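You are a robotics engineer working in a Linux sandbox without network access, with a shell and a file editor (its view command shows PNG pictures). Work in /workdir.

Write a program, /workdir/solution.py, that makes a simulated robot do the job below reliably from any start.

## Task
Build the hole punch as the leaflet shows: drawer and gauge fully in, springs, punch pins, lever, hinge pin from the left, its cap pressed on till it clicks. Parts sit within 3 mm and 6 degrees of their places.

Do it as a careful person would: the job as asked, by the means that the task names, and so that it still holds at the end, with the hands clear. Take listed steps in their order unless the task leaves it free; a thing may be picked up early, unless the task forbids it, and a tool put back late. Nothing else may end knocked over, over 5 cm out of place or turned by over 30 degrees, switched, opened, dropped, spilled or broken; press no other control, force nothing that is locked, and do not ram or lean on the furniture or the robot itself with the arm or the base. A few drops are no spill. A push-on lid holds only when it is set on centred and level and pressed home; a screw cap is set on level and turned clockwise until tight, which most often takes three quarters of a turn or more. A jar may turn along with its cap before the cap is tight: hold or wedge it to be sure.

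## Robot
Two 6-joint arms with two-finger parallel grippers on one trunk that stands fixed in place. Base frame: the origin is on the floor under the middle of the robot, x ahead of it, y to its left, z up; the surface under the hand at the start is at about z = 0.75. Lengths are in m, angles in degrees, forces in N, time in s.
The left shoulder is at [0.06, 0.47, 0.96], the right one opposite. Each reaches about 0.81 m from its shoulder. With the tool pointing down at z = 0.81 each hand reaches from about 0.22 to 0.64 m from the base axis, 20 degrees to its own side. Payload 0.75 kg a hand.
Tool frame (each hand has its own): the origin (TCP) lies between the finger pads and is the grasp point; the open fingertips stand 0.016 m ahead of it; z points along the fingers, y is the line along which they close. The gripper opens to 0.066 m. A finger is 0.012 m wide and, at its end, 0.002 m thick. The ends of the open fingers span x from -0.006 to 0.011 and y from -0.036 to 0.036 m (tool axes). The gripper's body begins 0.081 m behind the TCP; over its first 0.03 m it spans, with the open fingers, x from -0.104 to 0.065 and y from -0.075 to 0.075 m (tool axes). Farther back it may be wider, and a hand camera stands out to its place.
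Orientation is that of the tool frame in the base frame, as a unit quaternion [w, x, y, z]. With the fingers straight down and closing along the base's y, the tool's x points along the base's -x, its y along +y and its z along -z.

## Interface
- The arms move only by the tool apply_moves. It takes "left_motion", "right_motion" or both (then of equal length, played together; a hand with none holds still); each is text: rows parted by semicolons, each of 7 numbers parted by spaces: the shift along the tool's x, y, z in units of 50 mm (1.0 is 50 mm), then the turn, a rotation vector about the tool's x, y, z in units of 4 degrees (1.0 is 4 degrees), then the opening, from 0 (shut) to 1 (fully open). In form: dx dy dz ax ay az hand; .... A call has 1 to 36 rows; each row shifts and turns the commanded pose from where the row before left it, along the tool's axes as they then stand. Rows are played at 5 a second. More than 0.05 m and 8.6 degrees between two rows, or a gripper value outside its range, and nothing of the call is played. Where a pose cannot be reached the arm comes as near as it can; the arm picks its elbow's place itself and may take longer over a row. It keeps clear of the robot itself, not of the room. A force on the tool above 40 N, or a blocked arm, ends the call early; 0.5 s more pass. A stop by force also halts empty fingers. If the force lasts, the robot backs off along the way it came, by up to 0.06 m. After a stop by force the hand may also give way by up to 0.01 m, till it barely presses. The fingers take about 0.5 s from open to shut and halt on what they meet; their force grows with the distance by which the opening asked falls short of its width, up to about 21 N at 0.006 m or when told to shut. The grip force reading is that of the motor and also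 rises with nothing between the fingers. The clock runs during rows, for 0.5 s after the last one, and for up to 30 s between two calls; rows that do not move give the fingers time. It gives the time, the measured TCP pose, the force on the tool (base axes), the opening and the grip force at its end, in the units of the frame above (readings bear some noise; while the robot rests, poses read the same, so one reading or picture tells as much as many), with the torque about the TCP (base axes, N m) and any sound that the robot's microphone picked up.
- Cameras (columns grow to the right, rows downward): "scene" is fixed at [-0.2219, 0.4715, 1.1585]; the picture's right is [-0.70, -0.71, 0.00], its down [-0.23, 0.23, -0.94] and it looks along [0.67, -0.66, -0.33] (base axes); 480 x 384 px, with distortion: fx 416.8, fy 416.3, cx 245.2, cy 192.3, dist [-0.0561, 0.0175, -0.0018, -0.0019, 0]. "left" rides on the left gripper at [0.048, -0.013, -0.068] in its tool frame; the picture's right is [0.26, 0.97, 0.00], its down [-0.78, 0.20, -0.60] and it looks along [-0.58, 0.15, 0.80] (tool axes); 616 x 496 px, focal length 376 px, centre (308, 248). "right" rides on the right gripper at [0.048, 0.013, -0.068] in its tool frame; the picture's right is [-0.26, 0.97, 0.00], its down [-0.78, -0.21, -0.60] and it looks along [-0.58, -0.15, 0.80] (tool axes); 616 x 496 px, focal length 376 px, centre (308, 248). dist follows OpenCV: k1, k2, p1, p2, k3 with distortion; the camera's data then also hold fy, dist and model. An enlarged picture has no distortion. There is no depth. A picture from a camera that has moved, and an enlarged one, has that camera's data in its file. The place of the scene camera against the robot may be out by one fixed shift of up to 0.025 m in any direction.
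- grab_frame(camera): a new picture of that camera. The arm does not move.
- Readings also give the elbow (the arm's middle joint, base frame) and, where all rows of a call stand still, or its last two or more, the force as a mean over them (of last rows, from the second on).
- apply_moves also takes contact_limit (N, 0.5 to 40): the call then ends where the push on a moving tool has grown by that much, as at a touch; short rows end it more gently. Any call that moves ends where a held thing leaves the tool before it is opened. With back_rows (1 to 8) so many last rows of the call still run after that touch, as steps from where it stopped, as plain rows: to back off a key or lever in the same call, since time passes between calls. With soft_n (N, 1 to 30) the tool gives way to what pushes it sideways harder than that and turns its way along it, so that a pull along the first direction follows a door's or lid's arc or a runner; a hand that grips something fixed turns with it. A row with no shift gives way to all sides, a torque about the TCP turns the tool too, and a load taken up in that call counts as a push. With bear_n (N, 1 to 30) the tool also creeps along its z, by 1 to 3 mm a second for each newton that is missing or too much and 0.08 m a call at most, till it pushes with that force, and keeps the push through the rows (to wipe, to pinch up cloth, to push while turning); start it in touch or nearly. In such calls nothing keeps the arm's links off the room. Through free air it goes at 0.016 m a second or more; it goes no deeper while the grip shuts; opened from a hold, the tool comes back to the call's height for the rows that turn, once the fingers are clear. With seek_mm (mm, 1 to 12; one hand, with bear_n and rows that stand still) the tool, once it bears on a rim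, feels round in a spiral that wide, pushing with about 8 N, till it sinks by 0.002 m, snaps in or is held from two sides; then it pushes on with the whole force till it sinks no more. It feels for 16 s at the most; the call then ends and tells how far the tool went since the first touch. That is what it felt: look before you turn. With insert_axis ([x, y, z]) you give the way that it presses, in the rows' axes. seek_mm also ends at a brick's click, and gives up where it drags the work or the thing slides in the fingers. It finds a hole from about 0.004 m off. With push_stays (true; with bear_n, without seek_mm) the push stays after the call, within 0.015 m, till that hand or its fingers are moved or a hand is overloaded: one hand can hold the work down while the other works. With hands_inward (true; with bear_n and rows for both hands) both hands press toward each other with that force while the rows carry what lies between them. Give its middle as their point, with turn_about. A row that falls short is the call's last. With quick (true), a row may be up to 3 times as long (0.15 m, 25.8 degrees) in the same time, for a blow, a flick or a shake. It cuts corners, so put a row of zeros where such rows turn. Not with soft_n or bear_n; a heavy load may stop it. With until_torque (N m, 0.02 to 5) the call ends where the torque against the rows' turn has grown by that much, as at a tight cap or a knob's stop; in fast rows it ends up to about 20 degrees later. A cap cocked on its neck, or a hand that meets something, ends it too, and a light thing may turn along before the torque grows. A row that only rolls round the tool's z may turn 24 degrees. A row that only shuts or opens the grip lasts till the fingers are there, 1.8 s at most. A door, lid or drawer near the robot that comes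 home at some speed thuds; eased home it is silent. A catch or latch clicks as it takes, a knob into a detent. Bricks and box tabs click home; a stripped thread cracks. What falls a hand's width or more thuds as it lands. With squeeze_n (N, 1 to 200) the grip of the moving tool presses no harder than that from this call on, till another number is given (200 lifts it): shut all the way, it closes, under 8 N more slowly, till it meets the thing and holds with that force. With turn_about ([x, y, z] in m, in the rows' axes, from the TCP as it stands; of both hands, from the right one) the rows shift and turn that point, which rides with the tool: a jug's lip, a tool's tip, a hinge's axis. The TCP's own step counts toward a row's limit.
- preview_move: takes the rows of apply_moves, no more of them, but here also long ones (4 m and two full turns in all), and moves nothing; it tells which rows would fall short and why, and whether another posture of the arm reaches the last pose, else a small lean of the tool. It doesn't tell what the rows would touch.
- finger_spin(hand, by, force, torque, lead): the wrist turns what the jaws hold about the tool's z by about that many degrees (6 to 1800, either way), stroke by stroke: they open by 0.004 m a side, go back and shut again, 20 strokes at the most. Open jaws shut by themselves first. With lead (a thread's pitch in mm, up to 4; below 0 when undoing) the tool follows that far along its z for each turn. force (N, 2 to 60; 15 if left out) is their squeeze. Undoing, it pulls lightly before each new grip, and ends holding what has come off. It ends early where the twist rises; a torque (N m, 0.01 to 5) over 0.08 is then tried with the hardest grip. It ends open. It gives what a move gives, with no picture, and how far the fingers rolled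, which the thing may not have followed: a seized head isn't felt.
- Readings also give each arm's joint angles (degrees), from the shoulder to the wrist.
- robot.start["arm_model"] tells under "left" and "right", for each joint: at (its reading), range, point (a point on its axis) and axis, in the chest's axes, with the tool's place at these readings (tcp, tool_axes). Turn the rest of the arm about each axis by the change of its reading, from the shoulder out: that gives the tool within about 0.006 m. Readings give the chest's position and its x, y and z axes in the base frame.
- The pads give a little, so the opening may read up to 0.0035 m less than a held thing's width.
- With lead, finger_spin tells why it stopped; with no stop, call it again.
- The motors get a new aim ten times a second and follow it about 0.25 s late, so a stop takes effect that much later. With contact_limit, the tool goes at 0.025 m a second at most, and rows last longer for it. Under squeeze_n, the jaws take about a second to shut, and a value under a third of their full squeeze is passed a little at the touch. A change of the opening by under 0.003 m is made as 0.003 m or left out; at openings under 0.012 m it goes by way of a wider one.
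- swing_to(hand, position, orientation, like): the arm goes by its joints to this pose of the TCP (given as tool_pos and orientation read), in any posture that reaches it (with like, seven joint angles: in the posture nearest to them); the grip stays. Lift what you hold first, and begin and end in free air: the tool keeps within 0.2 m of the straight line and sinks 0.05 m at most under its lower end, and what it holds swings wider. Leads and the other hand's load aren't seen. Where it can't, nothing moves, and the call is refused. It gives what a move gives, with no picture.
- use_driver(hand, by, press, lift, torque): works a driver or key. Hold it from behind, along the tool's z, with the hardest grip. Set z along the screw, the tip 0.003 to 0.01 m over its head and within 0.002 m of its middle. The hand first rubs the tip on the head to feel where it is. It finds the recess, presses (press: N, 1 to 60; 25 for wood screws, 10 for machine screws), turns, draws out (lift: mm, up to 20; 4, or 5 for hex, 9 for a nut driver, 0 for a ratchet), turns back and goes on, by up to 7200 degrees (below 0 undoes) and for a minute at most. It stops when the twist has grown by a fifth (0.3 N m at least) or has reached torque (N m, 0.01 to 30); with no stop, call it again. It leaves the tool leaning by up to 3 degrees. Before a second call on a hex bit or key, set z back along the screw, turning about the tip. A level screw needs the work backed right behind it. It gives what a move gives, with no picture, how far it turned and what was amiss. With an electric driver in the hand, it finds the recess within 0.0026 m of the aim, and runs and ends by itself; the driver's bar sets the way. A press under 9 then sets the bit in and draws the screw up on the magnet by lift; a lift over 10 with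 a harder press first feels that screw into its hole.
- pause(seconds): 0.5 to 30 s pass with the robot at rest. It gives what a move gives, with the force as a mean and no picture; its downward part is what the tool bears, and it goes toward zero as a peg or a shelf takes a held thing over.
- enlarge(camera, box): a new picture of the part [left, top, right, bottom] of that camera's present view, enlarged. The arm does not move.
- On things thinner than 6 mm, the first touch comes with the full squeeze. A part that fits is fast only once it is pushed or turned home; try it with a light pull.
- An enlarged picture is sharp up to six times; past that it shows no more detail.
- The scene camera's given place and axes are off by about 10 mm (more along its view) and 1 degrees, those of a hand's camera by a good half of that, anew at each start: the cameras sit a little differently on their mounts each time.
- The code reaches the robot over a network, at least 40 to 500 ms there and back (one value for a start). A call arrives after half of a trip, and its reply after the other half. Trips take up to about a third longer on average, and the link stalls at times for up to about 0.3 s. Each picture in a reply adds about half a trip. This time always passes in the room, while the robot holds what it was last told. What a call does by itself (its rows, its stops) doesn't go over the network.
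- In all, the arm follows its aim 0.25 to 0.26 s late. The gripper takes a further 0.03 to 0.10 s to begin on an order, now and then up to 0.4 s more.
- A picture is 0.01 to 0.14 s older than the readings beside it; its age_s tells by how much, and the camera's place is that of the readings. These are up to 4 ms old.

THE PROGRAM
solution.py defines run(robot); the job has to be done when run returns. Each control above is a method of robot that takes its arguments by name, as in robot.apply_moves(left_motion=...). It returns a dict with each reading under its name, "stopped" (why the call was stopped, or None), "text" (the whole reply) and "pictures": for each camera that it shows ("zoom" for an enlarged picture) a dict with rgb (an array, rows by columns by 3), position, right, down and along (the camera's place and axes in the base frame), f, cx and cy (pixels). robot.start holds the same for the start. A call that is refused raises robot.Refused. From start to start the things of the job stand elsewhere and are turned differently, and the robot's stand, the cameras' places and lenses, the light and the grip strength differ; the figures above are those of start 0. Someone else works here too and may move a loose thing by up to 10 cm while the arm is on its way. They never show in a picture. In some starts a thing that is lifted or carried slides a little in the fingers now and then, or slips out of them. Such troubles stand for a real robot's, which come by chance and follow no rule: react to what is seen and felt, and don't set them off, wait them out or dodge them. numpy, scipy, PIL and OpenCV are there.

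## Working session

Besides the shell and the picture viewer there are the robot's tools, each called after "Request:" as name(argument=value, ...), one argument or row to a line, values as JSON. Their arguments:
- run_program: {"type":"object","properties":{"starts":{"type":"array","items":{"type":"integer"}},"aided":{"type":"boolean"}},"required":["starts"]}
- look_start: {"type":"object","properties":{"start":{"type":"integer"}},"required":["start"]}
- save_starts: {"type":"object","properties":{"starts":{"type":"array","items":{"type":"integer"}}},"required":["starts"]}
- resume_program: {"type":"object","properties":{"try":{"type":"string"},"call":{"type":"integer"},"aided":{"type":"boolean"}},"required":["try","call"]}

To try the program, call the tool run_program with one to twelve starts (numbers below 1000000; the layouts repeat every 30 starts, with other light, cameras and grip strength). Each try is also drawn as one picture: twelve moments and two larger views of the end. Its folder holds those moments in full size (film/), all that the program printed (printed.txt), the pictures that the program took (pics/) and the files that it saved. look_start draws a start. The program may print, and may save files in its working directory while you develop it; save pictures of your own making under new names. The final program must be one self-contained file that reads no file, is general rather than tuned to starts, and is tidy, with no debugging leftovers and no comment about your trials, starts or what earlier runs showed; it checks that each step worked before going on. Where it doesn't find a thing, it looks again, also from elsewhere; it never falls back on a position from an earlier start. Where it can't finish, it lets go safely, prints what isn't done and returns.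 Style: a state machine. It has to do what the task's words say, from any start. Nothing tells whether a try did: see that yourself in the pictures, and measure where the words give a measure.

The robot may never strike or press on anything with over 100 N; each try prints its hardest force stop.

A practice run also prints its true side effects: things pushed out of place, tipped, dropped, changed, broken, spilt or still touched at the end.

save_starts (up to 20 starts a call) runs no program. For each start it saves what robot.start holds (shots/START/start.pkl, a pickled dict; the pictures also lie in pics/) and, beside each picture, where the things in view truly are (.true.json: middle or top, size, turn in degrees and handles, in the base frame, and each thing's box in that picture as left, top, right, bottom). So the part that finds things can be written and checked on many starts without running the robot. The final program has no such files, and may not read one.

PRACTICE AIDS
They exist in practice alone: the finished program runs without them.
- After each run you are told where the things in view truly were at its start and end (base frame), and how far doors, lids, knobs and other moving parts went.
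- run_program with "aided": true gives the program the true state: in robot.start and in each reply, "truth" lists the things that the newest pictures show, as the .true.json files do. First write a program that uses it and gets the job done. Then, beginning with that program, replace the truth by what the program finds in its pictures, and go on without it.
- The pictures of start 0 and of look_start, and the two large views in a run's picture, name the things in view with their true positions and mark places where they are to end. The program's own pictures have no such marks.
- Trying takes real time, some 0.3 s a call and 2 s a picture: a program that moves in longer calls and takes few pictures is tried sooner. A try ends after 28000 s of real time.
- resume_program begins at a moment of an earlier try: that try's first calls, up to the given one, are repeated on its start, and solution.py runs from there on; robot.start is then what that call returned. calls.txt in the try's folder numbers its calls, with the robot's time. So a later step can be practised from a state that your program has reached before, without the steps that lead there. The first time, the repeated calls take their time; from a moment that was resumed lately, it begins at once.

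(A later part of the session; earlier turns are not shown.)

```bash
cd /workdir && cat src/d_vision.py src/e_kinematics.py src/f_belief.py
```

```text
# ---------------------------------------------------------------- pictures and fitting

class View:
    """One picture with the camera's pose and the things that may stand in the way."""

    def __init__(self, picture, camera=None):
        self.rgb = picture["rgb"]
        self.f, self.centre = picture["f"], np.array([picture["cx"], picture["cy"]]) - 0.5
        self.size = np.array(self.rgb.shape[1::-1])
        self.camera = camera
        self.screens, self.hands = [], []
        self.smooth = cv2.GaussianBlur(np.sqrt(self.rgb.astype(np.float32) + 12) * 20, (0, 0), 0.8)
        slope = np.linalg.norm(self.smooth[::4, 2::4] - self.smooth[::4, :-2:4], axis=2) / 2
        self.grain = max(0.7, np.median(slope[slope > 0.05]))

    def project(self, points):
        """Pixels of points in the camera's frame."""
        return points[..., :2] / np.maximum(points[..., 2:], 1e-3) * self.f + self.centre

    def pixels(self, points):
        return self.project(apply(inverse(self.camera), points))

    def within(self, pixels, margin=3):
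        return ((pixels > margin) & (pixels < self.size - 1 - margin)).all(-1)

    def sample(self, pixels):
        flat = pixels.reshape(len(pixels), -1, 2).astype(np.float32)
        values = cv2.remap(self.smooth, flat, None, cv2.INTER_LINEAR, borderMode=cv2.BORDER_REPLICATE)
        return values.reshape(pixels.shape[:-1] + (3,))

    def hidden(self, points):
        hidden = np.zeros(len(points), bool)
        for shape, place, swell in self.screens if len(points) else []:
            back = inverse(place)
            hidden |= shape.hides(apply(back, self.camera[:3, 3]), apply(back, points), swell)
        return hidden

    def contrast(self, pixels, normals, reach):
        """Edge strength, in units of the grain, along the normals at each pixel from -reach to reach."""
        across = np.arange(-reach - 1, reach + 2)[None, :, None, None] * normals[:, None, None]
        along = np.array([-1.5, 0, 1.5])[None, None, :, None] * (normals[:, ::-1] * [1, -1])[:, None, None]
        profile = self.sample(pixels[:, None, None] + across + along).mean(2)
        return np.linalg.norm(profile[:, 2:] - profile[:, :-2], axis=2) / 2 / self.grain


class Edges:
    """The edge samples of a shape that one view shows, and how they move with the shape's pose."""

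    def __init__(self, view, shape, place, step=5.0, most=450):
        relative = inverse(view.camera) @ place
        eye = inverse(relative)[:3, 3]
        index, points, probes, _ = shape.edges_facing(eye)
        local = apply(relative, points)
        pixels = view.project(local)
        run = view.project(local + shape.tangent[index] @ relative[:3, :3].T * shape.spacing) - pixels
        length = np.linalg.norm(run, axis=1) * view.within(pixels) * (local[:, 2] > 0.02)
        step = max(step, length.sum() / (2.5 * most))
        keep = np.flatnonzero(shape.rank[index] < length / step)
        keep = keep[~shape.hides(eye, probes[keep])]
        keep = keep[~view.hidden(apply(place, probes[keep]))]
        if len(keep) > most:
            keep = keep[np.linspace(0, len(keep) - 1, most).astype(int)]
        self.view, self.count = view, len(keep)
        self.points, self.pixels = points[keep], pixels[keep]
        self.normals = unit(run[keep])[:, ::-1] * [1, -1]
        local = local[keep]
        inward = -(self.normals * local[:, :2]).sum(1) / local[:, 2]
        self.gradient = np.c_[self.normals, inward] * view.f / local[:, 2:] @ relative[:3, :3]
        self.jacobian = np.c_[self.gradient, np.cross(self.points, self.gradient)]

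    def peaks(self, reach):
        """Offsets and merits of the picture's edges along each sample's normal."""
        strength = self.view.contrast(self.pixels, self.normals, reach + 1)
        before, here, after = strength[:, :-2], strength[:, 1:-1], strength[:, 2:]
        peak = (here >= before) & (here > after) & (here > 1.6)
        rival = cv2.dilate(strength.astype(np.float32), np.ones((1, 7), np.uint8))[:, 1:-1]
        offsets = np.arange(-reach, reach + 1) + peak * 0.5 * (before - after) / np.minimum(before - 2 * here + after, -1e-6)
        return offsets, peak * (here ** 2 / (here ** 2 + 12)) * (here / (rival + 1e-6))


def nearest_peaks(offsets, merits, expected, width):
    """The best edge near each expected offset, and its merit less the distance."""
    worth = merits * np.exp(-0.5 * ((offsets - expected[:, None]) / width) ** 2)
    best = worth.argmax(1)
    rows = np.arange(len(best))
    return offsets[rows, best], worth[rows, best]


class Fit:
    """A pose found in pictures: how sure it is, and which share of the expected edges was there."""

    def __init__(self, place, covariance, support=0.0, count=0):
        self.pose, self.covariance, self.support, self.count = place, covariance, support, count


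def gather_edges(sights, place, reach, most=450):
    groups = [Edges(view, shape, place, most=most // len(sights) + 40) for view, shape in sights]
    groups = [group for group in groups if group.count]
    if sum(group.count for group in groups) < 6:
        return None
    offsets, merits = (np.vstack(part) for part in zip(*(group.peaks(reach) for group in groups)))
    return np.vstack([group.jacobian for group in groups]), offsets, merits


def best_start(jacobian, offsets, merits, covariance, tries):
    """Lets many poses drawn from the covariance slide onto the edges, and gives the best one's step."""
    reach = offsets.shape[1] // 2
    grid = np.arange(-reach, reach + 1)
    values, vectors = np.linalg.eigh(covariance)
    root = vectors * np.sqrt(np.maximum(values, 1e-18))
    basis = jacobian @ root
    draws = np.random.default_rng(0).normal(size=(tries, 6)) * np.linspace(0, 1.5, tries)[:, None] ** 0.5
    rows = np.arange(len(basis))
    for width in (reach / 4 + 1, reach / 8 + 1, 1.5, 1.0):
        worth = merits[:, None, :] * np.exp(-0.5 * ((offsets[:, None, :] - grid[None, :, None]) / width) ** 2)
        aim, weight = np.take_along_axis(offsets, worth.argmax(2), 1), worth.max(2)
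        for _ in range(3):
            shift = draws @ basis.T
            cell = np.clip(np.round(shift).astype(int) + reach, 0, 2 * reach)
            w = weight[rows, cell] * (np.abs(shift) < reach + 1)
            normal = np.einsum("kn,ni,nj->kij", w, basis, basis, optimize=True) / (4 * width ** 2) + np.eye(6)
            draws = np.linalg.solve(normal, ((w * aim[rows, cell]) @ basis / (4 * width ** 2))[..., None])[..., 0]
    shift = draws @ basis.T
    cell = np.clip(np.round(shift).astype(int) + reach, 0, 2 * reach)
    score = (weight[rows, cell] * (np.abs(shift) < reach + 1)).sum(1) - (draws ** 2).sum(1) * (0.3 + len(rows) / 300)
    return root @ draws[score.argmax()]


def fit_shape(sights, guess, covariance, start=None, scatter=None):
    """Fits a shape's edges to its views, held to the guess by the covariance of its step."""
    place, scatter = guess if start is None else start, covariance if scatter is None else scatter
    stiffness = np.linalg.inv(covariance)
    found = gather_edges(sights, place, 1, 100)
    if found is None:
        return Fit(guess, covariance)
    wander = np.percentile(np.sqrt(np.einsum("ni,ij,nj->n", found[0], scatter, found[0])), 80)
    if wander > 1:
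        found = gather_edges(sights, place, int(np.clip(2.5 * wander, 5, 40)), 200) or found
        place = stepped(place, best_start(*found, scatter, int(np.clip(25 * wander, 40, 200))))
    for width in (2.5, 1.5, 1.0):
        found = gather_edges(sights, place, 6)
        if found is None:
            return Fit(guess, covariance)
        jacobian, offsets, merits = found
        step, pull = np.zeros(6), difference(guess, place)
        for _ in range(5):
            aim, weight = nearest_peaks(offsets, merits, jacobian @ step, width)
            weighted = jacobian * (weight / (3 * width ** 2))[:, None]
            normal = weighted.T @ jacobian + stiffness
            step = np.linalg.solve(normal, weighted.T @ aim - stiffness @ pull)
        place = stepped(place, step)
    support = nearest_peaks(offsets, merits, jacobian @ step, 1.3)[1].mean()
    return Fit(place, np.linalg.inv(normal), support, len(jacobian))


class Evidence:
    """For each pixel and edge direction, how much it speaks for a new thing's edge being there."""
    BINS = 8

    def __init__(self, view, known, slack):
        dx, dy = (cv2.Sobel(view.smooth, cv2.CV_32F, i, 1 - i, scale=1 / 8) for i in (1, 0))
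        xx, yy, xy = (dx * dx).sum(2), (dy * dy).sum(2), (dx * dy).sum(2)
        angle = 0.5 * np.arctan2(2 * xy, xx - yy)
        strength = np.sqrt((xx + yy + np.hypot(xx - yy, 2 * xy)) / 2) / np.float32(view.grain)
        grid = np.dstack(np.meshgrid(*(np.arange(n, dtype=np.float32) for n in view.size)))
        across = np.dstack([np.cos(angle), np.sin(angle)])
        for side in (-1, 1):
            strength_beside = cv2.remap(strength, grid + side * across, None, cv2.INTER_LINEAR)
            angle[strength < strength_beside] = np.nan
        merit = (strength > 1.6) * strength ** 2 / (strength ** 2 + 12)
        blind = np.zeros((self.BINS,) + merit.shape, np.uint8)
        for shape, place in known:
            edges = Edges(view, shape, place, 2.0, 4000)
            column, row = np.round(edges.pixels).astype(int).T
            for shift in (-0.5, 0.5):
                blind[self.bin_of(edges.normals, shift), row, column] = 1
        covered = self.cover(view)
        disc = cv2.getStructuringElement(cv2.MORPH_ELLIPSE, (2 * slack + 1,) * 2)
        self.view, self.maps = view, np.zeros(blind.shape, np.float32)
        for k in range(self.BINS):
            unknown = ~(cv2.dilate(blind[k], np.ones((5, 5), np.uint8)) | covered).astype(bool)
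            mine = (merit * unknown * (np.cos(2 * (angle - k * np.pi / self.BINS)) > 0.8)).astype(np.float32)
            near = cv2.GaussianBlur(cv2.dilate(mine, disc), (0, 0), 0.3 + slack / 3)
            self.maps[k] = (near - np.maximum(0.25, cv2.blur(near, (41, 41)))) * unknown
        self.maps[:, [0, -1]] = self.maps[:, :, [0, -1]] = 0
        self.openness = cv2.blur(1 - covered.astype(np.float32), (121, 121), borderType=cv2.BORDER_CONSTANT)

    def shows(self, point):
        """The share of the surroundings of a point that the picture shows."""
        pixel = self.view.pixels(point)
        return self.openness[int(pixel[1]), int(pixel[0])] if self.view.within(pixel) else 0.0

    @staticmethod
    def cover(view):
        covered = np.zeros(view.size[::-1], np.uint8)
        for shape, place, _ in view.hands:
            for corners in shape.pieces:
                local = apply(inverse(view.camera) @ place, corners)
                if (local[:, 2] > 0.005).sum() > 2:
                    pixels = np.clip(view.project(local[local[:, 2] > 0.005]), -9999, 9999).astype(np.int32)
                    cv2.fillConvexPoly(covered, cv2.convexHull(pixels), 1)
        return cv2.dilate(covered, np.ones((9, 9), np.uint8))

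    def bin_of(self, normals, shift=0.0):
        return np.round(np.arctan2(normals[:, 1], normals[:, 0]) / np.pi * self.BINS + shift).astype(int) % self.BINS

    def scores(self, shape, place, shifts):
        """The mean evidence along the shape's edges, for the pose shifted in many ways."""
        view = self.view
        relative = inverse(view.camera) @ place
        if not view.within(view.project(apply(relative, shape.middle)), -60):
            return np.zeros(len(shifts))
        points, tangents = shape.sketch(inverse(relative)[:3, 3])
        local = apply(relative, points)
        run = view.project(local + tangents @ relative[:3, :3].T * MM) - view.project(local)
        spots = local.astype(np.float32).T[:, None] + (shifts @ view.camera[:3, :3]).astype(np.float32).T[:, :, None]
        scale = np.float32(view.f) / np.maximum(spots[2], 0.01)
        column, row = (np.clip(spots[k] * scale + np.float32(view.centre[k] + 0.5), 0, view.size[k] - 1).astype(np.int32) for k in (0, 1))
        return self.maps.ravel()[(self.bin_of(run[:, ::-1] * [1, -1]) * view.size[1] + row) * view.size[0] + column].mean(1)

    def backing(self, shape, place):
        """The mean evidence along those edges of a shape that nothing hides; less where few of them show."""
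        edges = Edges(self.view, shape, place, 2.0, 300)
        column, row = np.round(edges.pixels).astype(int).T
        return self.maps[self.bin_of(edges.normals), row, column].sum() / (edges.count + shape.radius / (2 * MM))


def turned_round(rests, yaws):
    return [pose(rotation=turn(Z * yaw * DEG)) @ rest for rest in rests for yaw in yaws]


def search(evidences, shape, rests, region, step, settle=None):
    """The best few poses of a shape that rests within a region of the board, given as spans of x and y.

    settle turns a pose on the bare board into the one on whatever is there instead, or into None.
    """
    half = 3 if settle else 7
    cells = np.arange(-half, half + 1) * step
    shifts = np.array([(x, y, 0) for x in cells for y in cells])
    found, best = [], []
    for tile in itertools.product(*(np.arange(low, high, len(cells) * step) + half * step for low, high in region)):
        showing = heapq.nlargest(3, evidences, key=lambda evidence: evidence.shows(np.r_[tile, 0.015]))
        for rest in rests:
            place = settle(moved(rest, (*tile, 0))) if settle else moved(rest, (*tile, 0))
            if place is not None:
                scores = sum(evidence.scores(shape, place, shifts) for evidence in showing)
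                found.append((scores.max(), moved(place, shifts[scores.argmax()])))
    for _, place in heapq.nlargest(400, found, key=lambda entry: entry[0]):
        ends = apply(place, shape.corners)
        if len(best) < 6 and all(np.abs(ends - apply(other, shape.corners)).max() > 4 * step for other in best):
            best.append(place)
    return best


def fit_fingers(sights, guess, covariance):
    """Searches for the fingers in views of several openings, all round where they are expected."""
    cells = np.arange(-14, 15) * MM
    shifts = np.array(list(itertools.product(cells, cells, cells * 2))) @ sights[0][0].camera[:3, :3].T
    scores = sum(Evidence(view, [], 3).scores(shape, guess, shifts) for view, shape in sights)
    fits = []
    for _ in range(8):
        shift = shifts[scores.argmax()]
        scores[np.linalg.norm(shifts - shift, axis=1) < 3.5 * MM] = -np.inf
        fits.append(fit_shape(sights, guess, covariance, moved(guess, shift), spread(1.0, 0.7)))
    return max(fits, key=lambda fit: fit.support)


# ---------------------------------------------------------------- kinematics of one arm

UPPER_ARM, FOREARM, WRIST_TO_TCP = 0.30585, 0.3, 0.1997
ELBOW_KINK = 11.27 * DEG
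JOINT_LOW = np.array([-170, -100, 24, -170, 10, -171]) * DEG
JOINT_HIGH = np.array([170, 67, 174, 170, 121, 171]) * DEG


def turns(axis, angles):
    """Rotation matrices about a coordinate axis for an array of angles."""
    k = skew(axis)
    return np.eye(3) + np.sin(angles)[..., None, None] * k + (1 - np.cos(angles))[..., None, None] * (k @ k)


def chain(joints):
    """Elbow, wrist and tool pose, from the shoulder, for any array of joint angles."""
    q = np.moveaxis(np.asarray(joints), -1, 0)
    swivel = turns(Z, q[0])
    elbow = (swivel @ turns(Y, q[1] + ELBOW_KINK))[..., 2] * UPPER_ARM
    forearm = swivel @ turns(Y, q[1] + q[2])
    wrist = elbow + forearm[..., 2] * FOREARM
    tool = np.zeros(q.shape[1:] + (4, 4))
    tool[..., :3, :3] = forearm @ turns(Z, q[3]) @ turns(Y, q[4]) @ turns(Z, q[5])
    tool[..., :3, 3] = wrist + tool[..., :3, 2] * WRIST_TO_TCP
    tool[..., 3, 3] = 1
    return elbow, wrist, tool


def forward(joints):
    return chain(joints)[2]


def backward(tool):
    """Joint angles, elbow up, for any array of tool poses from the shoulder."""
    wrist = tool[..., :3, 3] - tool[..., :3, 2] * WRIST_TO_TCP
    swivel = np.arctan2(wrist[..., 1], wrist[..., 0])
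    span = np.linalg.norm(wrist, axis=-1)
    bend = np.arccos(np.clip((span ** 2 - UPPER_ARM ** 2 - FOREARM ** 2) / (2 * UPPER_ARM * FOREARM), -1, 1))
    upper = np.arccos(wrist[..., 2] / span) - np.arctan2(FOREARM * np.sin(bend), UPPER_ARM + FOREARM * np.cos(bend))
    hand = np.swapaxes(turns(Z, swivel) @ turns(Y, upper + bend), -1, -2) @ tool[..., :3, :3]
    return np.stack([swivel, upper - ELBOW_KINK, bend + ELBOW_KINK, np.arctan2(hand[..., 1, 2], hand[..., 0, 2]),
                     np.arccos(np.clip(hand[..., 2, 2], -1, 1)), np.arctan2(hand[..., 2, 1], -hand[..., 2, 0])], -1)


def joint_twists(joints):
    """How each joint moves the tool, as columns of steps along the tool's axes."""
    nudged = forward(joints + np.vstack([np.zeros(6), np.eye(6) * 1e-6]))
    return np.array([difference(nudged[0], tool) for tool in nudged[1:]]).T / 1e-6


def joint_margin(joints):
    """Degrees left to the nearest joint limit."""
    return np.minimum(joints - JOINT_LOW, JOINT_HIGH - joints).min(-1) / DEG


def sag_and_friction(joints):
    """How far each joint's aim has to lead to bear the arm's weight, and to overcome its friction."""
    elbow, wrist, tool = chain(joints)
    upper, fore, hand = ((p[..., 0] * np.cos(joints[..., 0]) + p[..., 1] * np.sin(joints[..., 0]))
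                         for p in (elbow, wrist, tool[..., :3, 3]))
    on_shoulder = 7.75 * upper + 8.25 * fore + 4.5 * hand
    on_elbow = on_shoulder - 20.5 * upper
    sag, friction = np.zeros(joints.shape), np.zeros(joints.shape) + [0.29, 0.15, 0.38, 0.15, 0.15, 0.27]
    sag[..., 1], sag[..., 2], sag[..., 4] = -0.13 - 0.133 * on_shoulder, -0.146 * on_elbow, -0.06
    friction[..., 1] += 0.079 * on_shoulder
    return sag * DEG, friction * DEG


# ---------------------------------------------------------------- what is known about all poses

class Belief:
    """A Kalman filter over a tree of poses. The root is the parts board, its origin under the punch."""

    def __init__(self):
        self.local, self.parent, self.slot = {}, {}, {}
        self.offsets, self.readings = {}, {}
        self.covariance = np.zeros((0, 0))

    def put(self, name, parent, local, covariance):
        """Enters a pose, or starts it afresh."""
        if name not in self.slot:
            self.slot[name] = slice(len(self.covariance), len(self.covariance) + 6)
            self.covariance = np.pad(self.covariance, (0, 6))
        self.local[name], self.parent[name] = local, parent
        slot = self.slot[name]
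        self.covariance[slot], self.covariance[:, slot] = 0, 0
        self.covariance[slot, slot] = covariance

    def put_arm(self, hand, shoulder, joints, mount):
        self.put(f"{hand} shoulder", "stand", shoulder, spread(4, 0.7))
        self.put(f"{hand} joints", f"{hand} shoulder", forward(joints), np.diag((np.array([2, 2, 2, 4, 4, 4]) * DEG) ** 2))
        self.put(hand, f"{hand} joints", np.eye(4), PLAY)
        self.put(f"{hand} camera", hand, mount, spread([4, 4, 8], 0.7))
        self.offsets[f"{hand} joints"], self.readings[f"{hand} joints"] = np.zeros(6), joints

    def read_joints(self, hand, joints):
        """Follows an arm. What the readings miss fades and grows anew as the joints travel."""
        name, slot = f"{hand} joints", self.slot[hand]
        kept = np.exp(-np.linalg.norm(joints - self.readings[name]) / PLAY_SPAN)
        self.readings[name], self.local[name] = joints, forward(joints + self.offsets[name])
        self.local[hand] = between(np.eye(4), self.local[hand], kept)
        self.covariance[slot] *= kept
        self.covariance[:, slot] *= kept
        self.loosen(hand, PLAY * (1 - kept ** 2))

    def loosen(self, name, covariance):
        self.covariance[self.slot[name], self.slot[name]] += covariance

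    def world(self, name):
        return np.eye(4) if name is None else self.world(self.parent[name]) @ self.local[name]

    def joints_for(self, hand, tool):
        """The joint readings at which the tool truly has this pose; takes arrays of poses too."""
        return backward(inverse(self.world(f"{hand} shoulder")) @ tool @ inverse(self.local[hand])) - self.offsets[f"{hand} joints"]

    def tool_at(self, hand, joints):
        return self.world(f"{hand} shoulder") @ forward(joints + self.offsets[f"{hand} joints"]) @ self.local[hand]

    def _sway(self, name, seen_from):
        """How a pose moves, along its own axes and against another one, with each unknown."""
        sway, back = np.zeros((6, len(self.covariance))), inverse(self.world(name))
        for link, sign in ((name, 1), (seen_from, -1)):
            while link is not None:
                twists = joint_twists(self.readings[link] + self.offsets[link]) if link in self.offsets else np.eye(6)
                sway[:, self.slot[link]] += sign * lever_of(back @ self.world(link)) @ twists
                link = self.parent[link]
        return sway

    def doubt(self, name, seen_from=None):
        sway = self._sway(name, seen_from)
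        return sway @ self.covariance @ sway.T

    def correct(self, name, seen_from, place, covariance, prior):
        """Takes in a pose and its covariance that were found, against another pose, from that prior."""
        sway, weight = self._sway(name, seen_from), np.linalg.inv(prior)
        gain = self.covariance @ sway.T @ weight
        relative = inverse(self.world(seen_from)) @ place
        slack = (np.eye(6) - sway @ gain) @ difference(self.world(name), place)
        for share in (0, 1, 1):
            step = gain @ (difference(self.world(name), self.world(seen_from) @ relative) - share * slack)
            for link, slot in self.slot.items():
                if link in self.offsets:
                    self.offsets[link] = self.offsets[link] + step[slot]
                    self.local[link] = forward(self.readings[link] + self.offsets[link])
                else:
                    self.local[link] = stepped(self.local[link], step[slot])
        self.covariance -= gain @ (prior - covariance) @ gain.T
        self.covariance = (self.covariance + self.covariance.T) / 2

    def assume(self, name, seen_from, place, covariance):
        """Takes in what follows from a touch: the pose is there, within that covariance."""
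        prior = self.doubt(name, seen_from) + spread(0.01, 0.01)
        trust = prior @ np.linalg.inv(prior + covariance)
        now = self.world(name)
        self.correct(name, seen_from, stepped(now, trust @ difference(now, place)), prior - trust @ prior, prior)

    def attach(self, name, parent):
        """From now on the pose rides with another one."""
        change, slot = np.eye(len(self.covariance)), self.slot[name]
        change[slot] = self._sway(name, parent)
        self.local[name], self.parent[name] = inverse(self.world(parent)) @ self.world(name), parent
        self.covariance = change @ self.covariance @ change.T


PLAY, PLAY_SPAN = spread(0.9, 0.25), 30 * DEG
```

```bash
cd /workdir && cat src/g_arm.py src/h_scene.py
```

```text
# ---------------------------------------------------------------- moving the arms

FULL_GAP = 0.066
CAMERA_PLACES = {"left": (0.048, -0.013, -0.068), "right": (0.048, 0.013, -0.068)}
STIFFNESS = np.array([70, 230, 200, 10, 50, 10])


def pose_from(position, quaternion):
    return pose(position, Rotation.from_quat(np.roll(quaternion, -1)).as_matrix())


def camera_pose(picture):
    return pose(picture["position"], Rotation.from_matrix(np.c_[picture["right"], picture["down"], picture["along"]]).as_matrix())


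class Arm:
    """One arm's readings, and the aim that its rows have built up."""

    def __init__(self, start, hand):
        self.hand = hand
        self.shoulder = pose(np.add(start["chest position"], start["arm_model"][hand]["point"][1]))
        self.misread, self.drag = np.zeros(3), np.ones(6)
        self.read(start)
        self.aim, self.opening = self.joints, self.gap
        self.mount = pose(CAMERA_PLACES[hand], self.told[:3, :3].T @ camera_pose(start["pictures"][hand])[:3, :3])

    def read(self, reply):
        self.told = pose_from(reply[f"{self.hand}_tool_pos"], reply[f"{self.hand}_orientation"])
        self.joints = backward(inverse(self.shoulder) @ moved(self.told, self.misread))
        self.gap, self.force = reply[f"{self.hand}_finger_gap"], np.array(reply[f"{self.hand}_force"])

    def read_camera(self, picture):
        """A picture tells the pose more finely than the readings, which are brought into line with it."""
        tool = camera_pose(picture) @ inverse(self.mount)
        self.joints = backward(inverse(self.shoulder) @ tool)
        self.misread += 0.4 * np.clip(tool[:3, 3] - self.told[:3, 3] - self.misread, -MM, MM)

    def lead(self, joints):
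        sag, friction = sag_and_friction(joints)
        return sag, friction * self.drag

    def resting_aim(self, joints=None):
        joints = self.joints if joints is None else joints
        return joints + self.lead(joints)[0]

    def sliding_aims(self, path):
        """Aims that carry the joints along a path against weight and friction."""
        padded = np.vstack([self.joints, self.joints, path, path[-1]])
        way = np.tanh((padded[3:] - padded[:-3]) / (0.04 * DEG))
        sag, friction = self.lead(path)
        aims = path + sag + friction * way
        return np.vstack([aims, aims[-1], aims[-1], aims[-1]]), way[-1]

    def learn(self, target, way):
        """Where a free move has ended tells where the robot's aim truly lies, and how strong the friction is."""
        short = target - self.joints
        self.aim = self.aim - 0.35 * short / max(1, np.abs(short).max() / (2 * DEG))
        sliding = np.clip(short, -0.3 * DEG, 0.3 * DEG) * (np.abs(way) > 0.9)
        self.drag = np.clip(self.drag + 0.05 * sliding * way / self.lead(target)[1], 0.6, 1.7)

    def rows(self, aims, openings):
        tools, rows = forward(np.vstack([self.aim, aims])), []
        for before, after, opening in zip(tools, tools[1:], openings):
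            step = difference(before, after)
            numbers = np.r_[step[:3] / 0.05, step[3:] / (4 * DEG), np.clip(opening / FULL_GAP, 0, 1)]
            rows.append(" ".join(f"{number:.6f}" for number in numbers))
        return ";".join(rows)


def timed(path, pace):
    """Spreads a path of joint angles over rows, easing in and out; pace is a share of the top speed."""
    legs = [np.linspace(a, b, int(np.abs(b - a).max() / (3 * DEG)) + 1, endpoint=False) for a, b in zip(path, path[1:])]
    path = np.vstack([*legs, path[-1]])
    tools = forward(path)
    steps = np.array([size_of(difference(a, b)) for a, b in zip(tools, tools[1:])])
    cost = np.maximum((steps / [42, 7]).max(1), np.abs(np.diff(path, axis=0)).max(1) / (9 * DEG)) / pace
    clock = np.r_[0, np.cumsum(cost + 1e-9)]
    count = int(np.ceil(clock[-1])) + 2
    speed = np.minimum(1, np.minimum(np.arange(count) + 1, count - np.arange(count)) / 3 + 0.17)
    times = np.cumsum(speed) / speed.sum() * clock[-1]
    return np.array([np.interp(times, clock, column) for column in path.T]).T


class Mover:
    """Sends rows to the robot and keeps the belief in step with the readings."""

    def __init__(self, robot, belief):
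        self.robot, self.belief = robot, belief
        self.arms = {hand: Arm(robot.start, hand) for hand in HANDS}
        self.clicked = False

    def take(self, reply):
        for hand, arm in self.arms.items():
            arm.read(reply)
            self.belief.read_joints(hand, arm.joints)
        return self.listen(reply)

    def listen(self, reply):
        sounds = " ".join(line for line in reply["text"].splitlines() if line.startswith("heard"))
        self.clicked = self.clicked or "snap" in sounds or "click" in sounds
        return reply

    def anchor(self, hand):
        """Sets the robot's aim outright to where the arm stands, so that the rows count from a known pose."""
        arm = self.arms[hand]
        arm.aim = arm.resting_aim()
        aim = arm.shoulder @ forward(arm.aim)
        try:
            self.take(self.robot.swing_to(hand=hand, position=aim[:3, 3].tolist(),
                                          orientation=np.roll(Rotation.from_matrix(aim[:3, :3]).as_quat(), 1).tolist()))
        except self.robot.Refused:
            pass

    def play(self, aims, openings=None):
        """Plays aims for one or both hands. Gives the reason if the robot stopped short."""
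        count = max(len(a) for a in aims.values())
        openings = {hand: np.atleast_1d((openings or {}).get(hand, self.arms[hand].opening)) for hand in aims}
        for first in range(0, count, 36):
            index = np.arange(first, min(count, first + 36))
            reason = self._send({hand: [np.take(it[hand], index, 0, mode="clip") for it in (aims, openings)] for hand in aims})
            if reason:
                for hand in aims:
                    self.anchor(hand)
                return reason
        return None

    def _send(self, motions):
        try:
            reply = self.robot.apply_moves(**{f"{hand}_motion": self.arms[hand].rows(*motion) for hand, motion in motions.items()})
        except self.robot.Refused as refusal:
            return f"refused: {refusal}"
        for hand, (aims, openings) in motions.items():
            self.arms[hand].aim, self.arms[hand].opening = aims[-1], openings[-1]
        return self.take(reply)["stopped"] or next((key for key in reply if "out of reach" in key), None)

    def follow(self, hand, path, pace=1.0, opening=None, free=True):
        """Moves along a path of joint angles and comes to rest at its end."""
        arm = self.arms[hand]
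        path = timed(np.vstack([arm.joints, path]), pace)
        aims, way = arm.sliding_aims(path)
        reason = self.play({hand: np.vstack([aims, arm.resting_aim(path[-1])])}, None if opening is None else {hand: opening})
        if free and not reason:
            arm.learn(path[-1], way)
        return reason

    def line_to(self, hand, tool, start=None):
        """Joint angles along the straight way to a pose of the tool."""
        start = self.belief.world(hand) if start is None else start
        step = difference(start, tool)
        count = int(max(size_of(step)) / 10) + 1
        return self.belief.joints_for(hand, np.array([stepped(start, step * (k + 1) / count) for k in range(count)]))

    def glide(self, hand, tool, pace=0.3, opening=None, free=True):
        return self.follow(hand, self.line_to(hand, tool), pace, opening, free)

    def settle(self, hand, tool, within, point=Grip.PINCH, pace=0.15):
        """Brings a point of the tool to its place within so many millimetres, as far as the readings tell."""
        for _ in range(3):
            shift, angle = size_of(difference(self.belief.world(hand) @ pose(point), tool @ pose(point)))
            reason = (shift > within or angle > within) and self.glide(hand, tool, pace)
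            if reason:
                return reason
        return None

    def set_opening(self, hand, opening, rows=1):
        """Opens or shuts the fingers, over several rows for a gentle touch."""
        arm = self.arms[hand]
        openings = np.linspace(min(arm.opening, arm.gap + 0.006), opening, rows + 1)[1:]
        return self.play({hand: [arm.aim] * (rows + 4)}, {hand: openings})


# ---------------------------------------------------------------- the things on the board, and looking at them

def other(hand):
    return HANDS[hand == "left"]


def lying_doubt(place, shift_mm, yaw_deg, lift_mm=0.3, tip_deg=0.4):
    """Covariance of the pose of a thing that rests on something level."""
    return spread([shift_mm, shift_mm, lift_mm], [tip_deg, tip_deg, yaw_deg], pose(rotation=place[:3, :3].T))


class Scene:
    """The things whose places are known, the room they take, and the pictures that keep them up to date."""
    MODEL_ERROR, SIZE_ERROR = spread(0.12, 0.12), 0.25 * MM

    def __init__(self, robot):
        self.robot, self.belief = robot, Belief()
        self.mover = Mover(robot, self.belief)
        self.arms = self.mover.arms
        self.shapes, self.lost_at = {None: BOARD}, collections.defaultdict(list)
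        self.lenses = {hand: View(robot.start["pictures"][hand]) for hand in HANDS}
        stand = inverse(pose([0.37, -0.04, 0.762]))
        self.belief.put("stand", None, stand, spread([70, 100, 6], [0.3, 0.3, 4], inverse(stand)))
        for hand, arm in self.arms.items():
            self.belief.put_arm(hand, arm.shoulder, arm.joints, arm.mount)

    def enter(self, name, shape, place, covariance):
        self.shapes[name] = shape
        self.belief.put(name, None, place, covariance)

    def forget(self, name):
        if self.shapes.pop(name, None):
            self.lost_at[name].append(self.belief.world(name)[:3, 3])

    def swap(self, a, b):
        """Lets two parts that are alike change names."""
        for table in (self.belief.local, self.belief.parent, self.belief.slot):
            table[a], table[b] = table[b], table[a]

    def held_by(self, hand):
        return next((name for name in self.shapes if name and self.belief.parent[name] == hand), None)

    def hand_shape(self, hand, gap=None):
        return make_fingers(round((self.arms[hand].gap if gap is None else gap) / MM), True)

    def free_hands(self):
        return [hand for hand in HANDS if not self.held_by(hand)]

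    def showing(self, name):
        """Some points on a part where it is not inside another thing."""
        points = apply(self.belief.world(name), self.shapes[name].feelers)
        outside = np.all([shape.distance(apply(inverse(place), points)) > 0.5 * MM for shape, place in self.things([None, name])], 0)
        if self.belief.parent[name] == "base":
            local = apply(inverse(self.belief.world("base")), points)
            outside &= np.abs(local[:, 1]) > 0.057 if SEATS[name].push else True
        points = points[outside] if outside.any() else points
        return points[::len(points) // 60 + 1]

    def faces(self, hand, points):
        """Whether a hand's camera has the points in its picture, and near enough."""
        local = apply(inverse(self.belief.world(f"{hand} camera")), points.mean(0))
        return 0.03 < local[2] < 0.4 and self.lenses[hand].within(self.lenses[hand].project(local))

    def things(self, but=()):
        return [(shape, self.belief.world(name)) for name, shape in self.shapes.items() if name not in but]

    def furniture(self):
        """The leaflet's stand, the table and the platform that the robot stands on."""
        return [(LEAFLET, np.eye(4)), (TABLE, np.eye(4)), (PLATFORM, self.belief.world("stand"))]

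    def picture(self, hand, points=None, margin=0.012):
        """A picture from a hand's camera; enlarged on the points, if there are any."""
        camera, arm = f"{hand} camera", self.arms[hand]
        if points is None:
            picture = self.mover.listen(self.robot.grab_frame(camera=hand))["pictures"][hand]
        else:
            picture = self.mover.listen(self.robot.enlarge(camera=hand, box=self._box(hand, points, margin)))["pictures"]["zoom"]
        arm.read_camera(picture)
        self.belief.read_joints(hand, arm.joints)
        view = View(picture, self.belief.world(camera))
        view.hand, view.wide = hand, points is None
        return view

    def _box(self, hand, points, margin):
        lens = self.lenses[hand]
        local = apply(inverse(self.belief.world(f"{hand} camera")), np.atleast_2d(points))
        pixels, full = lens.project(local), lens.size
        need = np.ptp(pixels, axis=0) + 2 * margin * lens.f / max(local[:, 2].min(), 0.05)
        size = full * np.clip((need / full).max(), 1 / 5, 0.98)
        corner = np.clip((pixels.min(0) + pixels.max(0) - size) / 2, 0, full - size)
        return [int(round(number)) for number in np.r_[corner, corner + size]]

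    def shows(self, hand, cameras, points):
        """How well each camera pose shows each point, past the open fingers."""
        view = self.lenses[hand]
        view.camera, view.hands = self.belief.local[f"{hand} camera"], [(make_fingers(66), np.eye(4), 0)]
        free = cv2.erode(1 - Evidence.cover(view), np.ones((41, 41), np.uint8), borderValue=0)
        local = np.einsum("kni,kij->knj", points - cameras[:, None, :3, 3], cameras[:, :3, :3])
        column, row = np.moveaxis(np.clip(view.project(local), 0, view.size - 1).astype(int), -1, 0)
        return free[row, column] * np.clip((0.5 - np.linalg.norm(local, axis=2)) / 0.2, 0, 1)

    def stage(self, view):
        """Gives a new view the present poses of its camera and of the hands."""
        view.camera = self.belief.world(f"{view.hand} camera")
        view.hands = []
        for hand in HANDS:
            gap = self.arms[hand].gap + 0.002 * (self.held_by(hand) is not None)
            view.hands.append((make_fingers(round(gap / MM, 1), hand != view.hand), self.belief.world(hand), 0.7 * MM))

    def screen(self, view, but):
        view.screens = view.hands + [(shape, place, 0.0) for shape, place in self.things(but)]

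    def _surprise(self, view, name):
        """Which pose may be much farther off than thought, by how much, and where to start looking for it."""
        place = self.belief.world(name)
        if name is None:
            return view.hand, spread(4, 1.2), []
        if self.belief.parent[name] in HANDS:
            pinch = inverse(self.belief.local[name]) @ pose(Grip.PINCH)
            step = 8 * DEG if view.wide else np.clip(0.005 / np.linalg.norm(SEATS[name].tip - pinch[:3, 3]), 2 * DEG, 8 * DEG)
            swings = [place @ pinch @ pose(rotation=turn(Y * k * step)) @ inverse(pinch) for k in (1, -1, 2, -2, 3, -3, 4, -4)]
            return name, spread([3, 0.4, 3], [0.7, 8, 0.7], pinch), swings
        if self.belief.parent[name] == "base":
            middle = pose(apply(inverse(place), self.showing(name).mean(0)))
            return name, spread(3.5, 6, middle), [moved(place, 0.006 * way) for way in (X, -X, Y, -Y, Z)]
        shifts = [moved(place, 0.008 * np.array([np.cos(angle), np.sin(angle), 0])) for angle in np.arange(6) * 60 * DEG]
        return name, lying_doubt(place, 5, 5, *((0.01, 0.01) if name == "base" else (1.5, 4))), shifts

    def _model_error(self, view, name):
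        """A part's size is known too roughly to tell its distance well."""
        if name not in SEATS:
            return self.MODEL_ERROR
        shape = self.shapes[name]
        sight = np.r_[apply(inverse(self.belief.world(name)), view.camera[:3, 3]) - shape.middle, 0, 0, 0]
        return self.MODEL_ERROR + np.outer(sight, sight) * (self.SIZE_ERROR / min(2 * shape.radius, 0.04)) ** 2

    def measure(self, view, name):
        """Fits a thing in a new view and, if enough of its edges are there, takes that into the belief."""
        belief, camera = self.belief, f"{view.hand} camera"
        self.stage(view)
        self.screen(view, [name])
        sights, guess = [(view, self.shapes[name])], belief.world(name)
        error = self._model_error(view, name)
        prior = belief.doubt(name, camera) + error
        fit = fit_shape(sights, guess, prior)
        if fit.support < 0.8 and fit.count > 25 and (name or view.wide):
            link, looser, starts = self._surprise(view, name)
            belief.loosen(link, looser)
            wide_prior = belief.doubt(name, camera) + error
            rival = fit_shape(sights, guess, wide_prior)
            for start in starts if max(fit.support, rival.support) < 0.62 and fit.count > 80 else []:
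                rival = max(rival, fit_shape(sights, guess, wide_prior, start, wide_prior / 4), key=lambda it: it.support * (it.count > 60))
            if rival.support > max(fit.support + 0.07 + 12 / fit.count, 0.5) and rival.count > 0.7 * fit.count:
                fit, prior = rival, wide_prior
            else:
                belief.loosen(link, -looser)
        fit.taken = fit.support > 0.4 and fit.count > 15
        if fit.taken:
            belief.correct(name, camera, fit.pose, fit.covariance, prior)
            self.stage(view)
        return fit

    def prefers(self, views, name, places, doubt):
        """Takes one of some other poses for a part if the views together speak clearly for it."""
        for view in views:
            self.screen(view, [name])
        sights, parent = [(view, self.shapes[name]) for view in views], self.belief.parent[name]
        old = fit_shape(sights, self.belief.world(name), spread(1.5, 2, pose(self.shapes[name].middle)))
        new = max((fit_shape(sights, place, doubt) for place in places), key=lambda fit: fit.support * (fit.count > 0.6 * old.count))
        if new.support < max(old.support + 0.05, 0.43):
            return False
        self.belief.put(name, parent, inverse(self.belief.world(parent)) @ new.pose, new.covariance + spread(0.7, 1.5))
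        return True

    def look(self, hand, names=(), points=None, margin=0.012):
        """Takes a picture and measures the board, the punch's base and the named things in it."""
        view = self.picture(hand, points, margin)
        view.fits = {name: self.measure(view, name) for name in dict.fromkeys((None, "base", *names)) if name in self.shapes}
        return view

    def find_board(self, hand):
        """Searches a picture for the board with the base on it."""
        view, camera = self.picture(hand), f"{hand} camera"
        self.stage(view)
        view.screens = view.hands
        shape = Shape().add(BOARD).add(BASE).finish(1.0)
        core = Shape().box((-75, 75), (-85, 85), (0, 1)).add(BASE).finish(1.0)
        prior = self.belief.doubt(None, camera) + self.MODEL_ERROR
        region = [(-span, span) for span in np.minimum(2.5 * np.sqrt(np.diag(prior)[:2]), 0.2)]
        starts = search([Evidence(view, [], 4)], core, turned_round([np.eye(4)], range(-15, 16, 5)), region, 4 * MM)
        fits = [fit_shape([(view, core)], np.eye(4), prior, start, spread(6, 3)) for start in starts]
        fit = max(fits, key=lambda fit: fit.support * min(fit.count, 300))
        fit = fit_shape([(view, shape)], np.eye(4), prior, fit.pose, fit.covariance * 9)
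        if fit.support < 0.35 or fit.count < 100:
            return False
        self.belief.correct(None, camera, fit.pose, fit.covariance, prior)
        if "base" not in self.shapes:
            self.enter("base", BASE, np.eye(4), lying_doubt(np.eye(4), 1.5, 1.0, 0.1, 0.05))
        return True

    def find_fingers(self, hand):
        """Finds how the camera sits on its hand, from the fingers at several openings."""
        sights = []
        for opening in (0.02, 0.04, FULL_GAP):
            self.mover.set_opening(hand, opening)
            sights.append((self.picture(hand), make_fingers(round(self.arms[hand].gap / MM, 1))))
        camera = f"{hand} camera"
        for view, _ in sights:
            view.camera = self.belief.world(camera)
        guess, prior = self.belief.world(hand), self.belief.doubt(hand, camera) + spread(0.1, 0.1)
        fit = fit_fingers(sights, guess, prior)
        if fit.support > 0.5:
            self.belief.correct(hand, camera, fit.pose, fit.covariance, prior)
        return fit.support > 0.5

    def clearance(self, hand, tool, gap=None, load=None, but=(), within=0.03):
        """Least distance of a hand, and of a load given as shape and pose in the tool, from everything else."""
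        bodies = [(self.hand_shape(hand, gap), tool)] + ([(load[0], tool @ load[1])] if load else [])
        things = self.things((*but, self.held_by(hand) or "")) + self.furniture()
        gaps = [shape.gap_to(body, inverse(place) @ where, within) for shape, place in things for body, where in bodies]
        return min(gaps)

    def arm_clearance(self, hand, joints, other_joints=None):
        """Least distance from the other arm, were this one to stand at these joint angles."""
        other_joints = self.arms[other(hand)].joints if other_joints is None else other_joints
        limbs = []
        for name, angles in ((hand, joints), (other(hand), other_joints)):
            elbow, wrist, tool = chain(angles)
            limbs.append(apply(self.arms[name].shoulder, np.vstack([np.linspace(elbow, wrist, 7), apply(tool, [[0, 0, -0.15]])])))
        links = np.linalg.norm(limbs[0][:, None] - limbs[1], axis=2).min() - 0.11
        relative = inverse(self.belief.tool_at(hand, joints)) @ self.belief.tool_at(other(hand), other_joints)
        return min(links, self.hand_shape(hand).gap_to(self.hand_shape(other(hand)), relative, 0.05))
```

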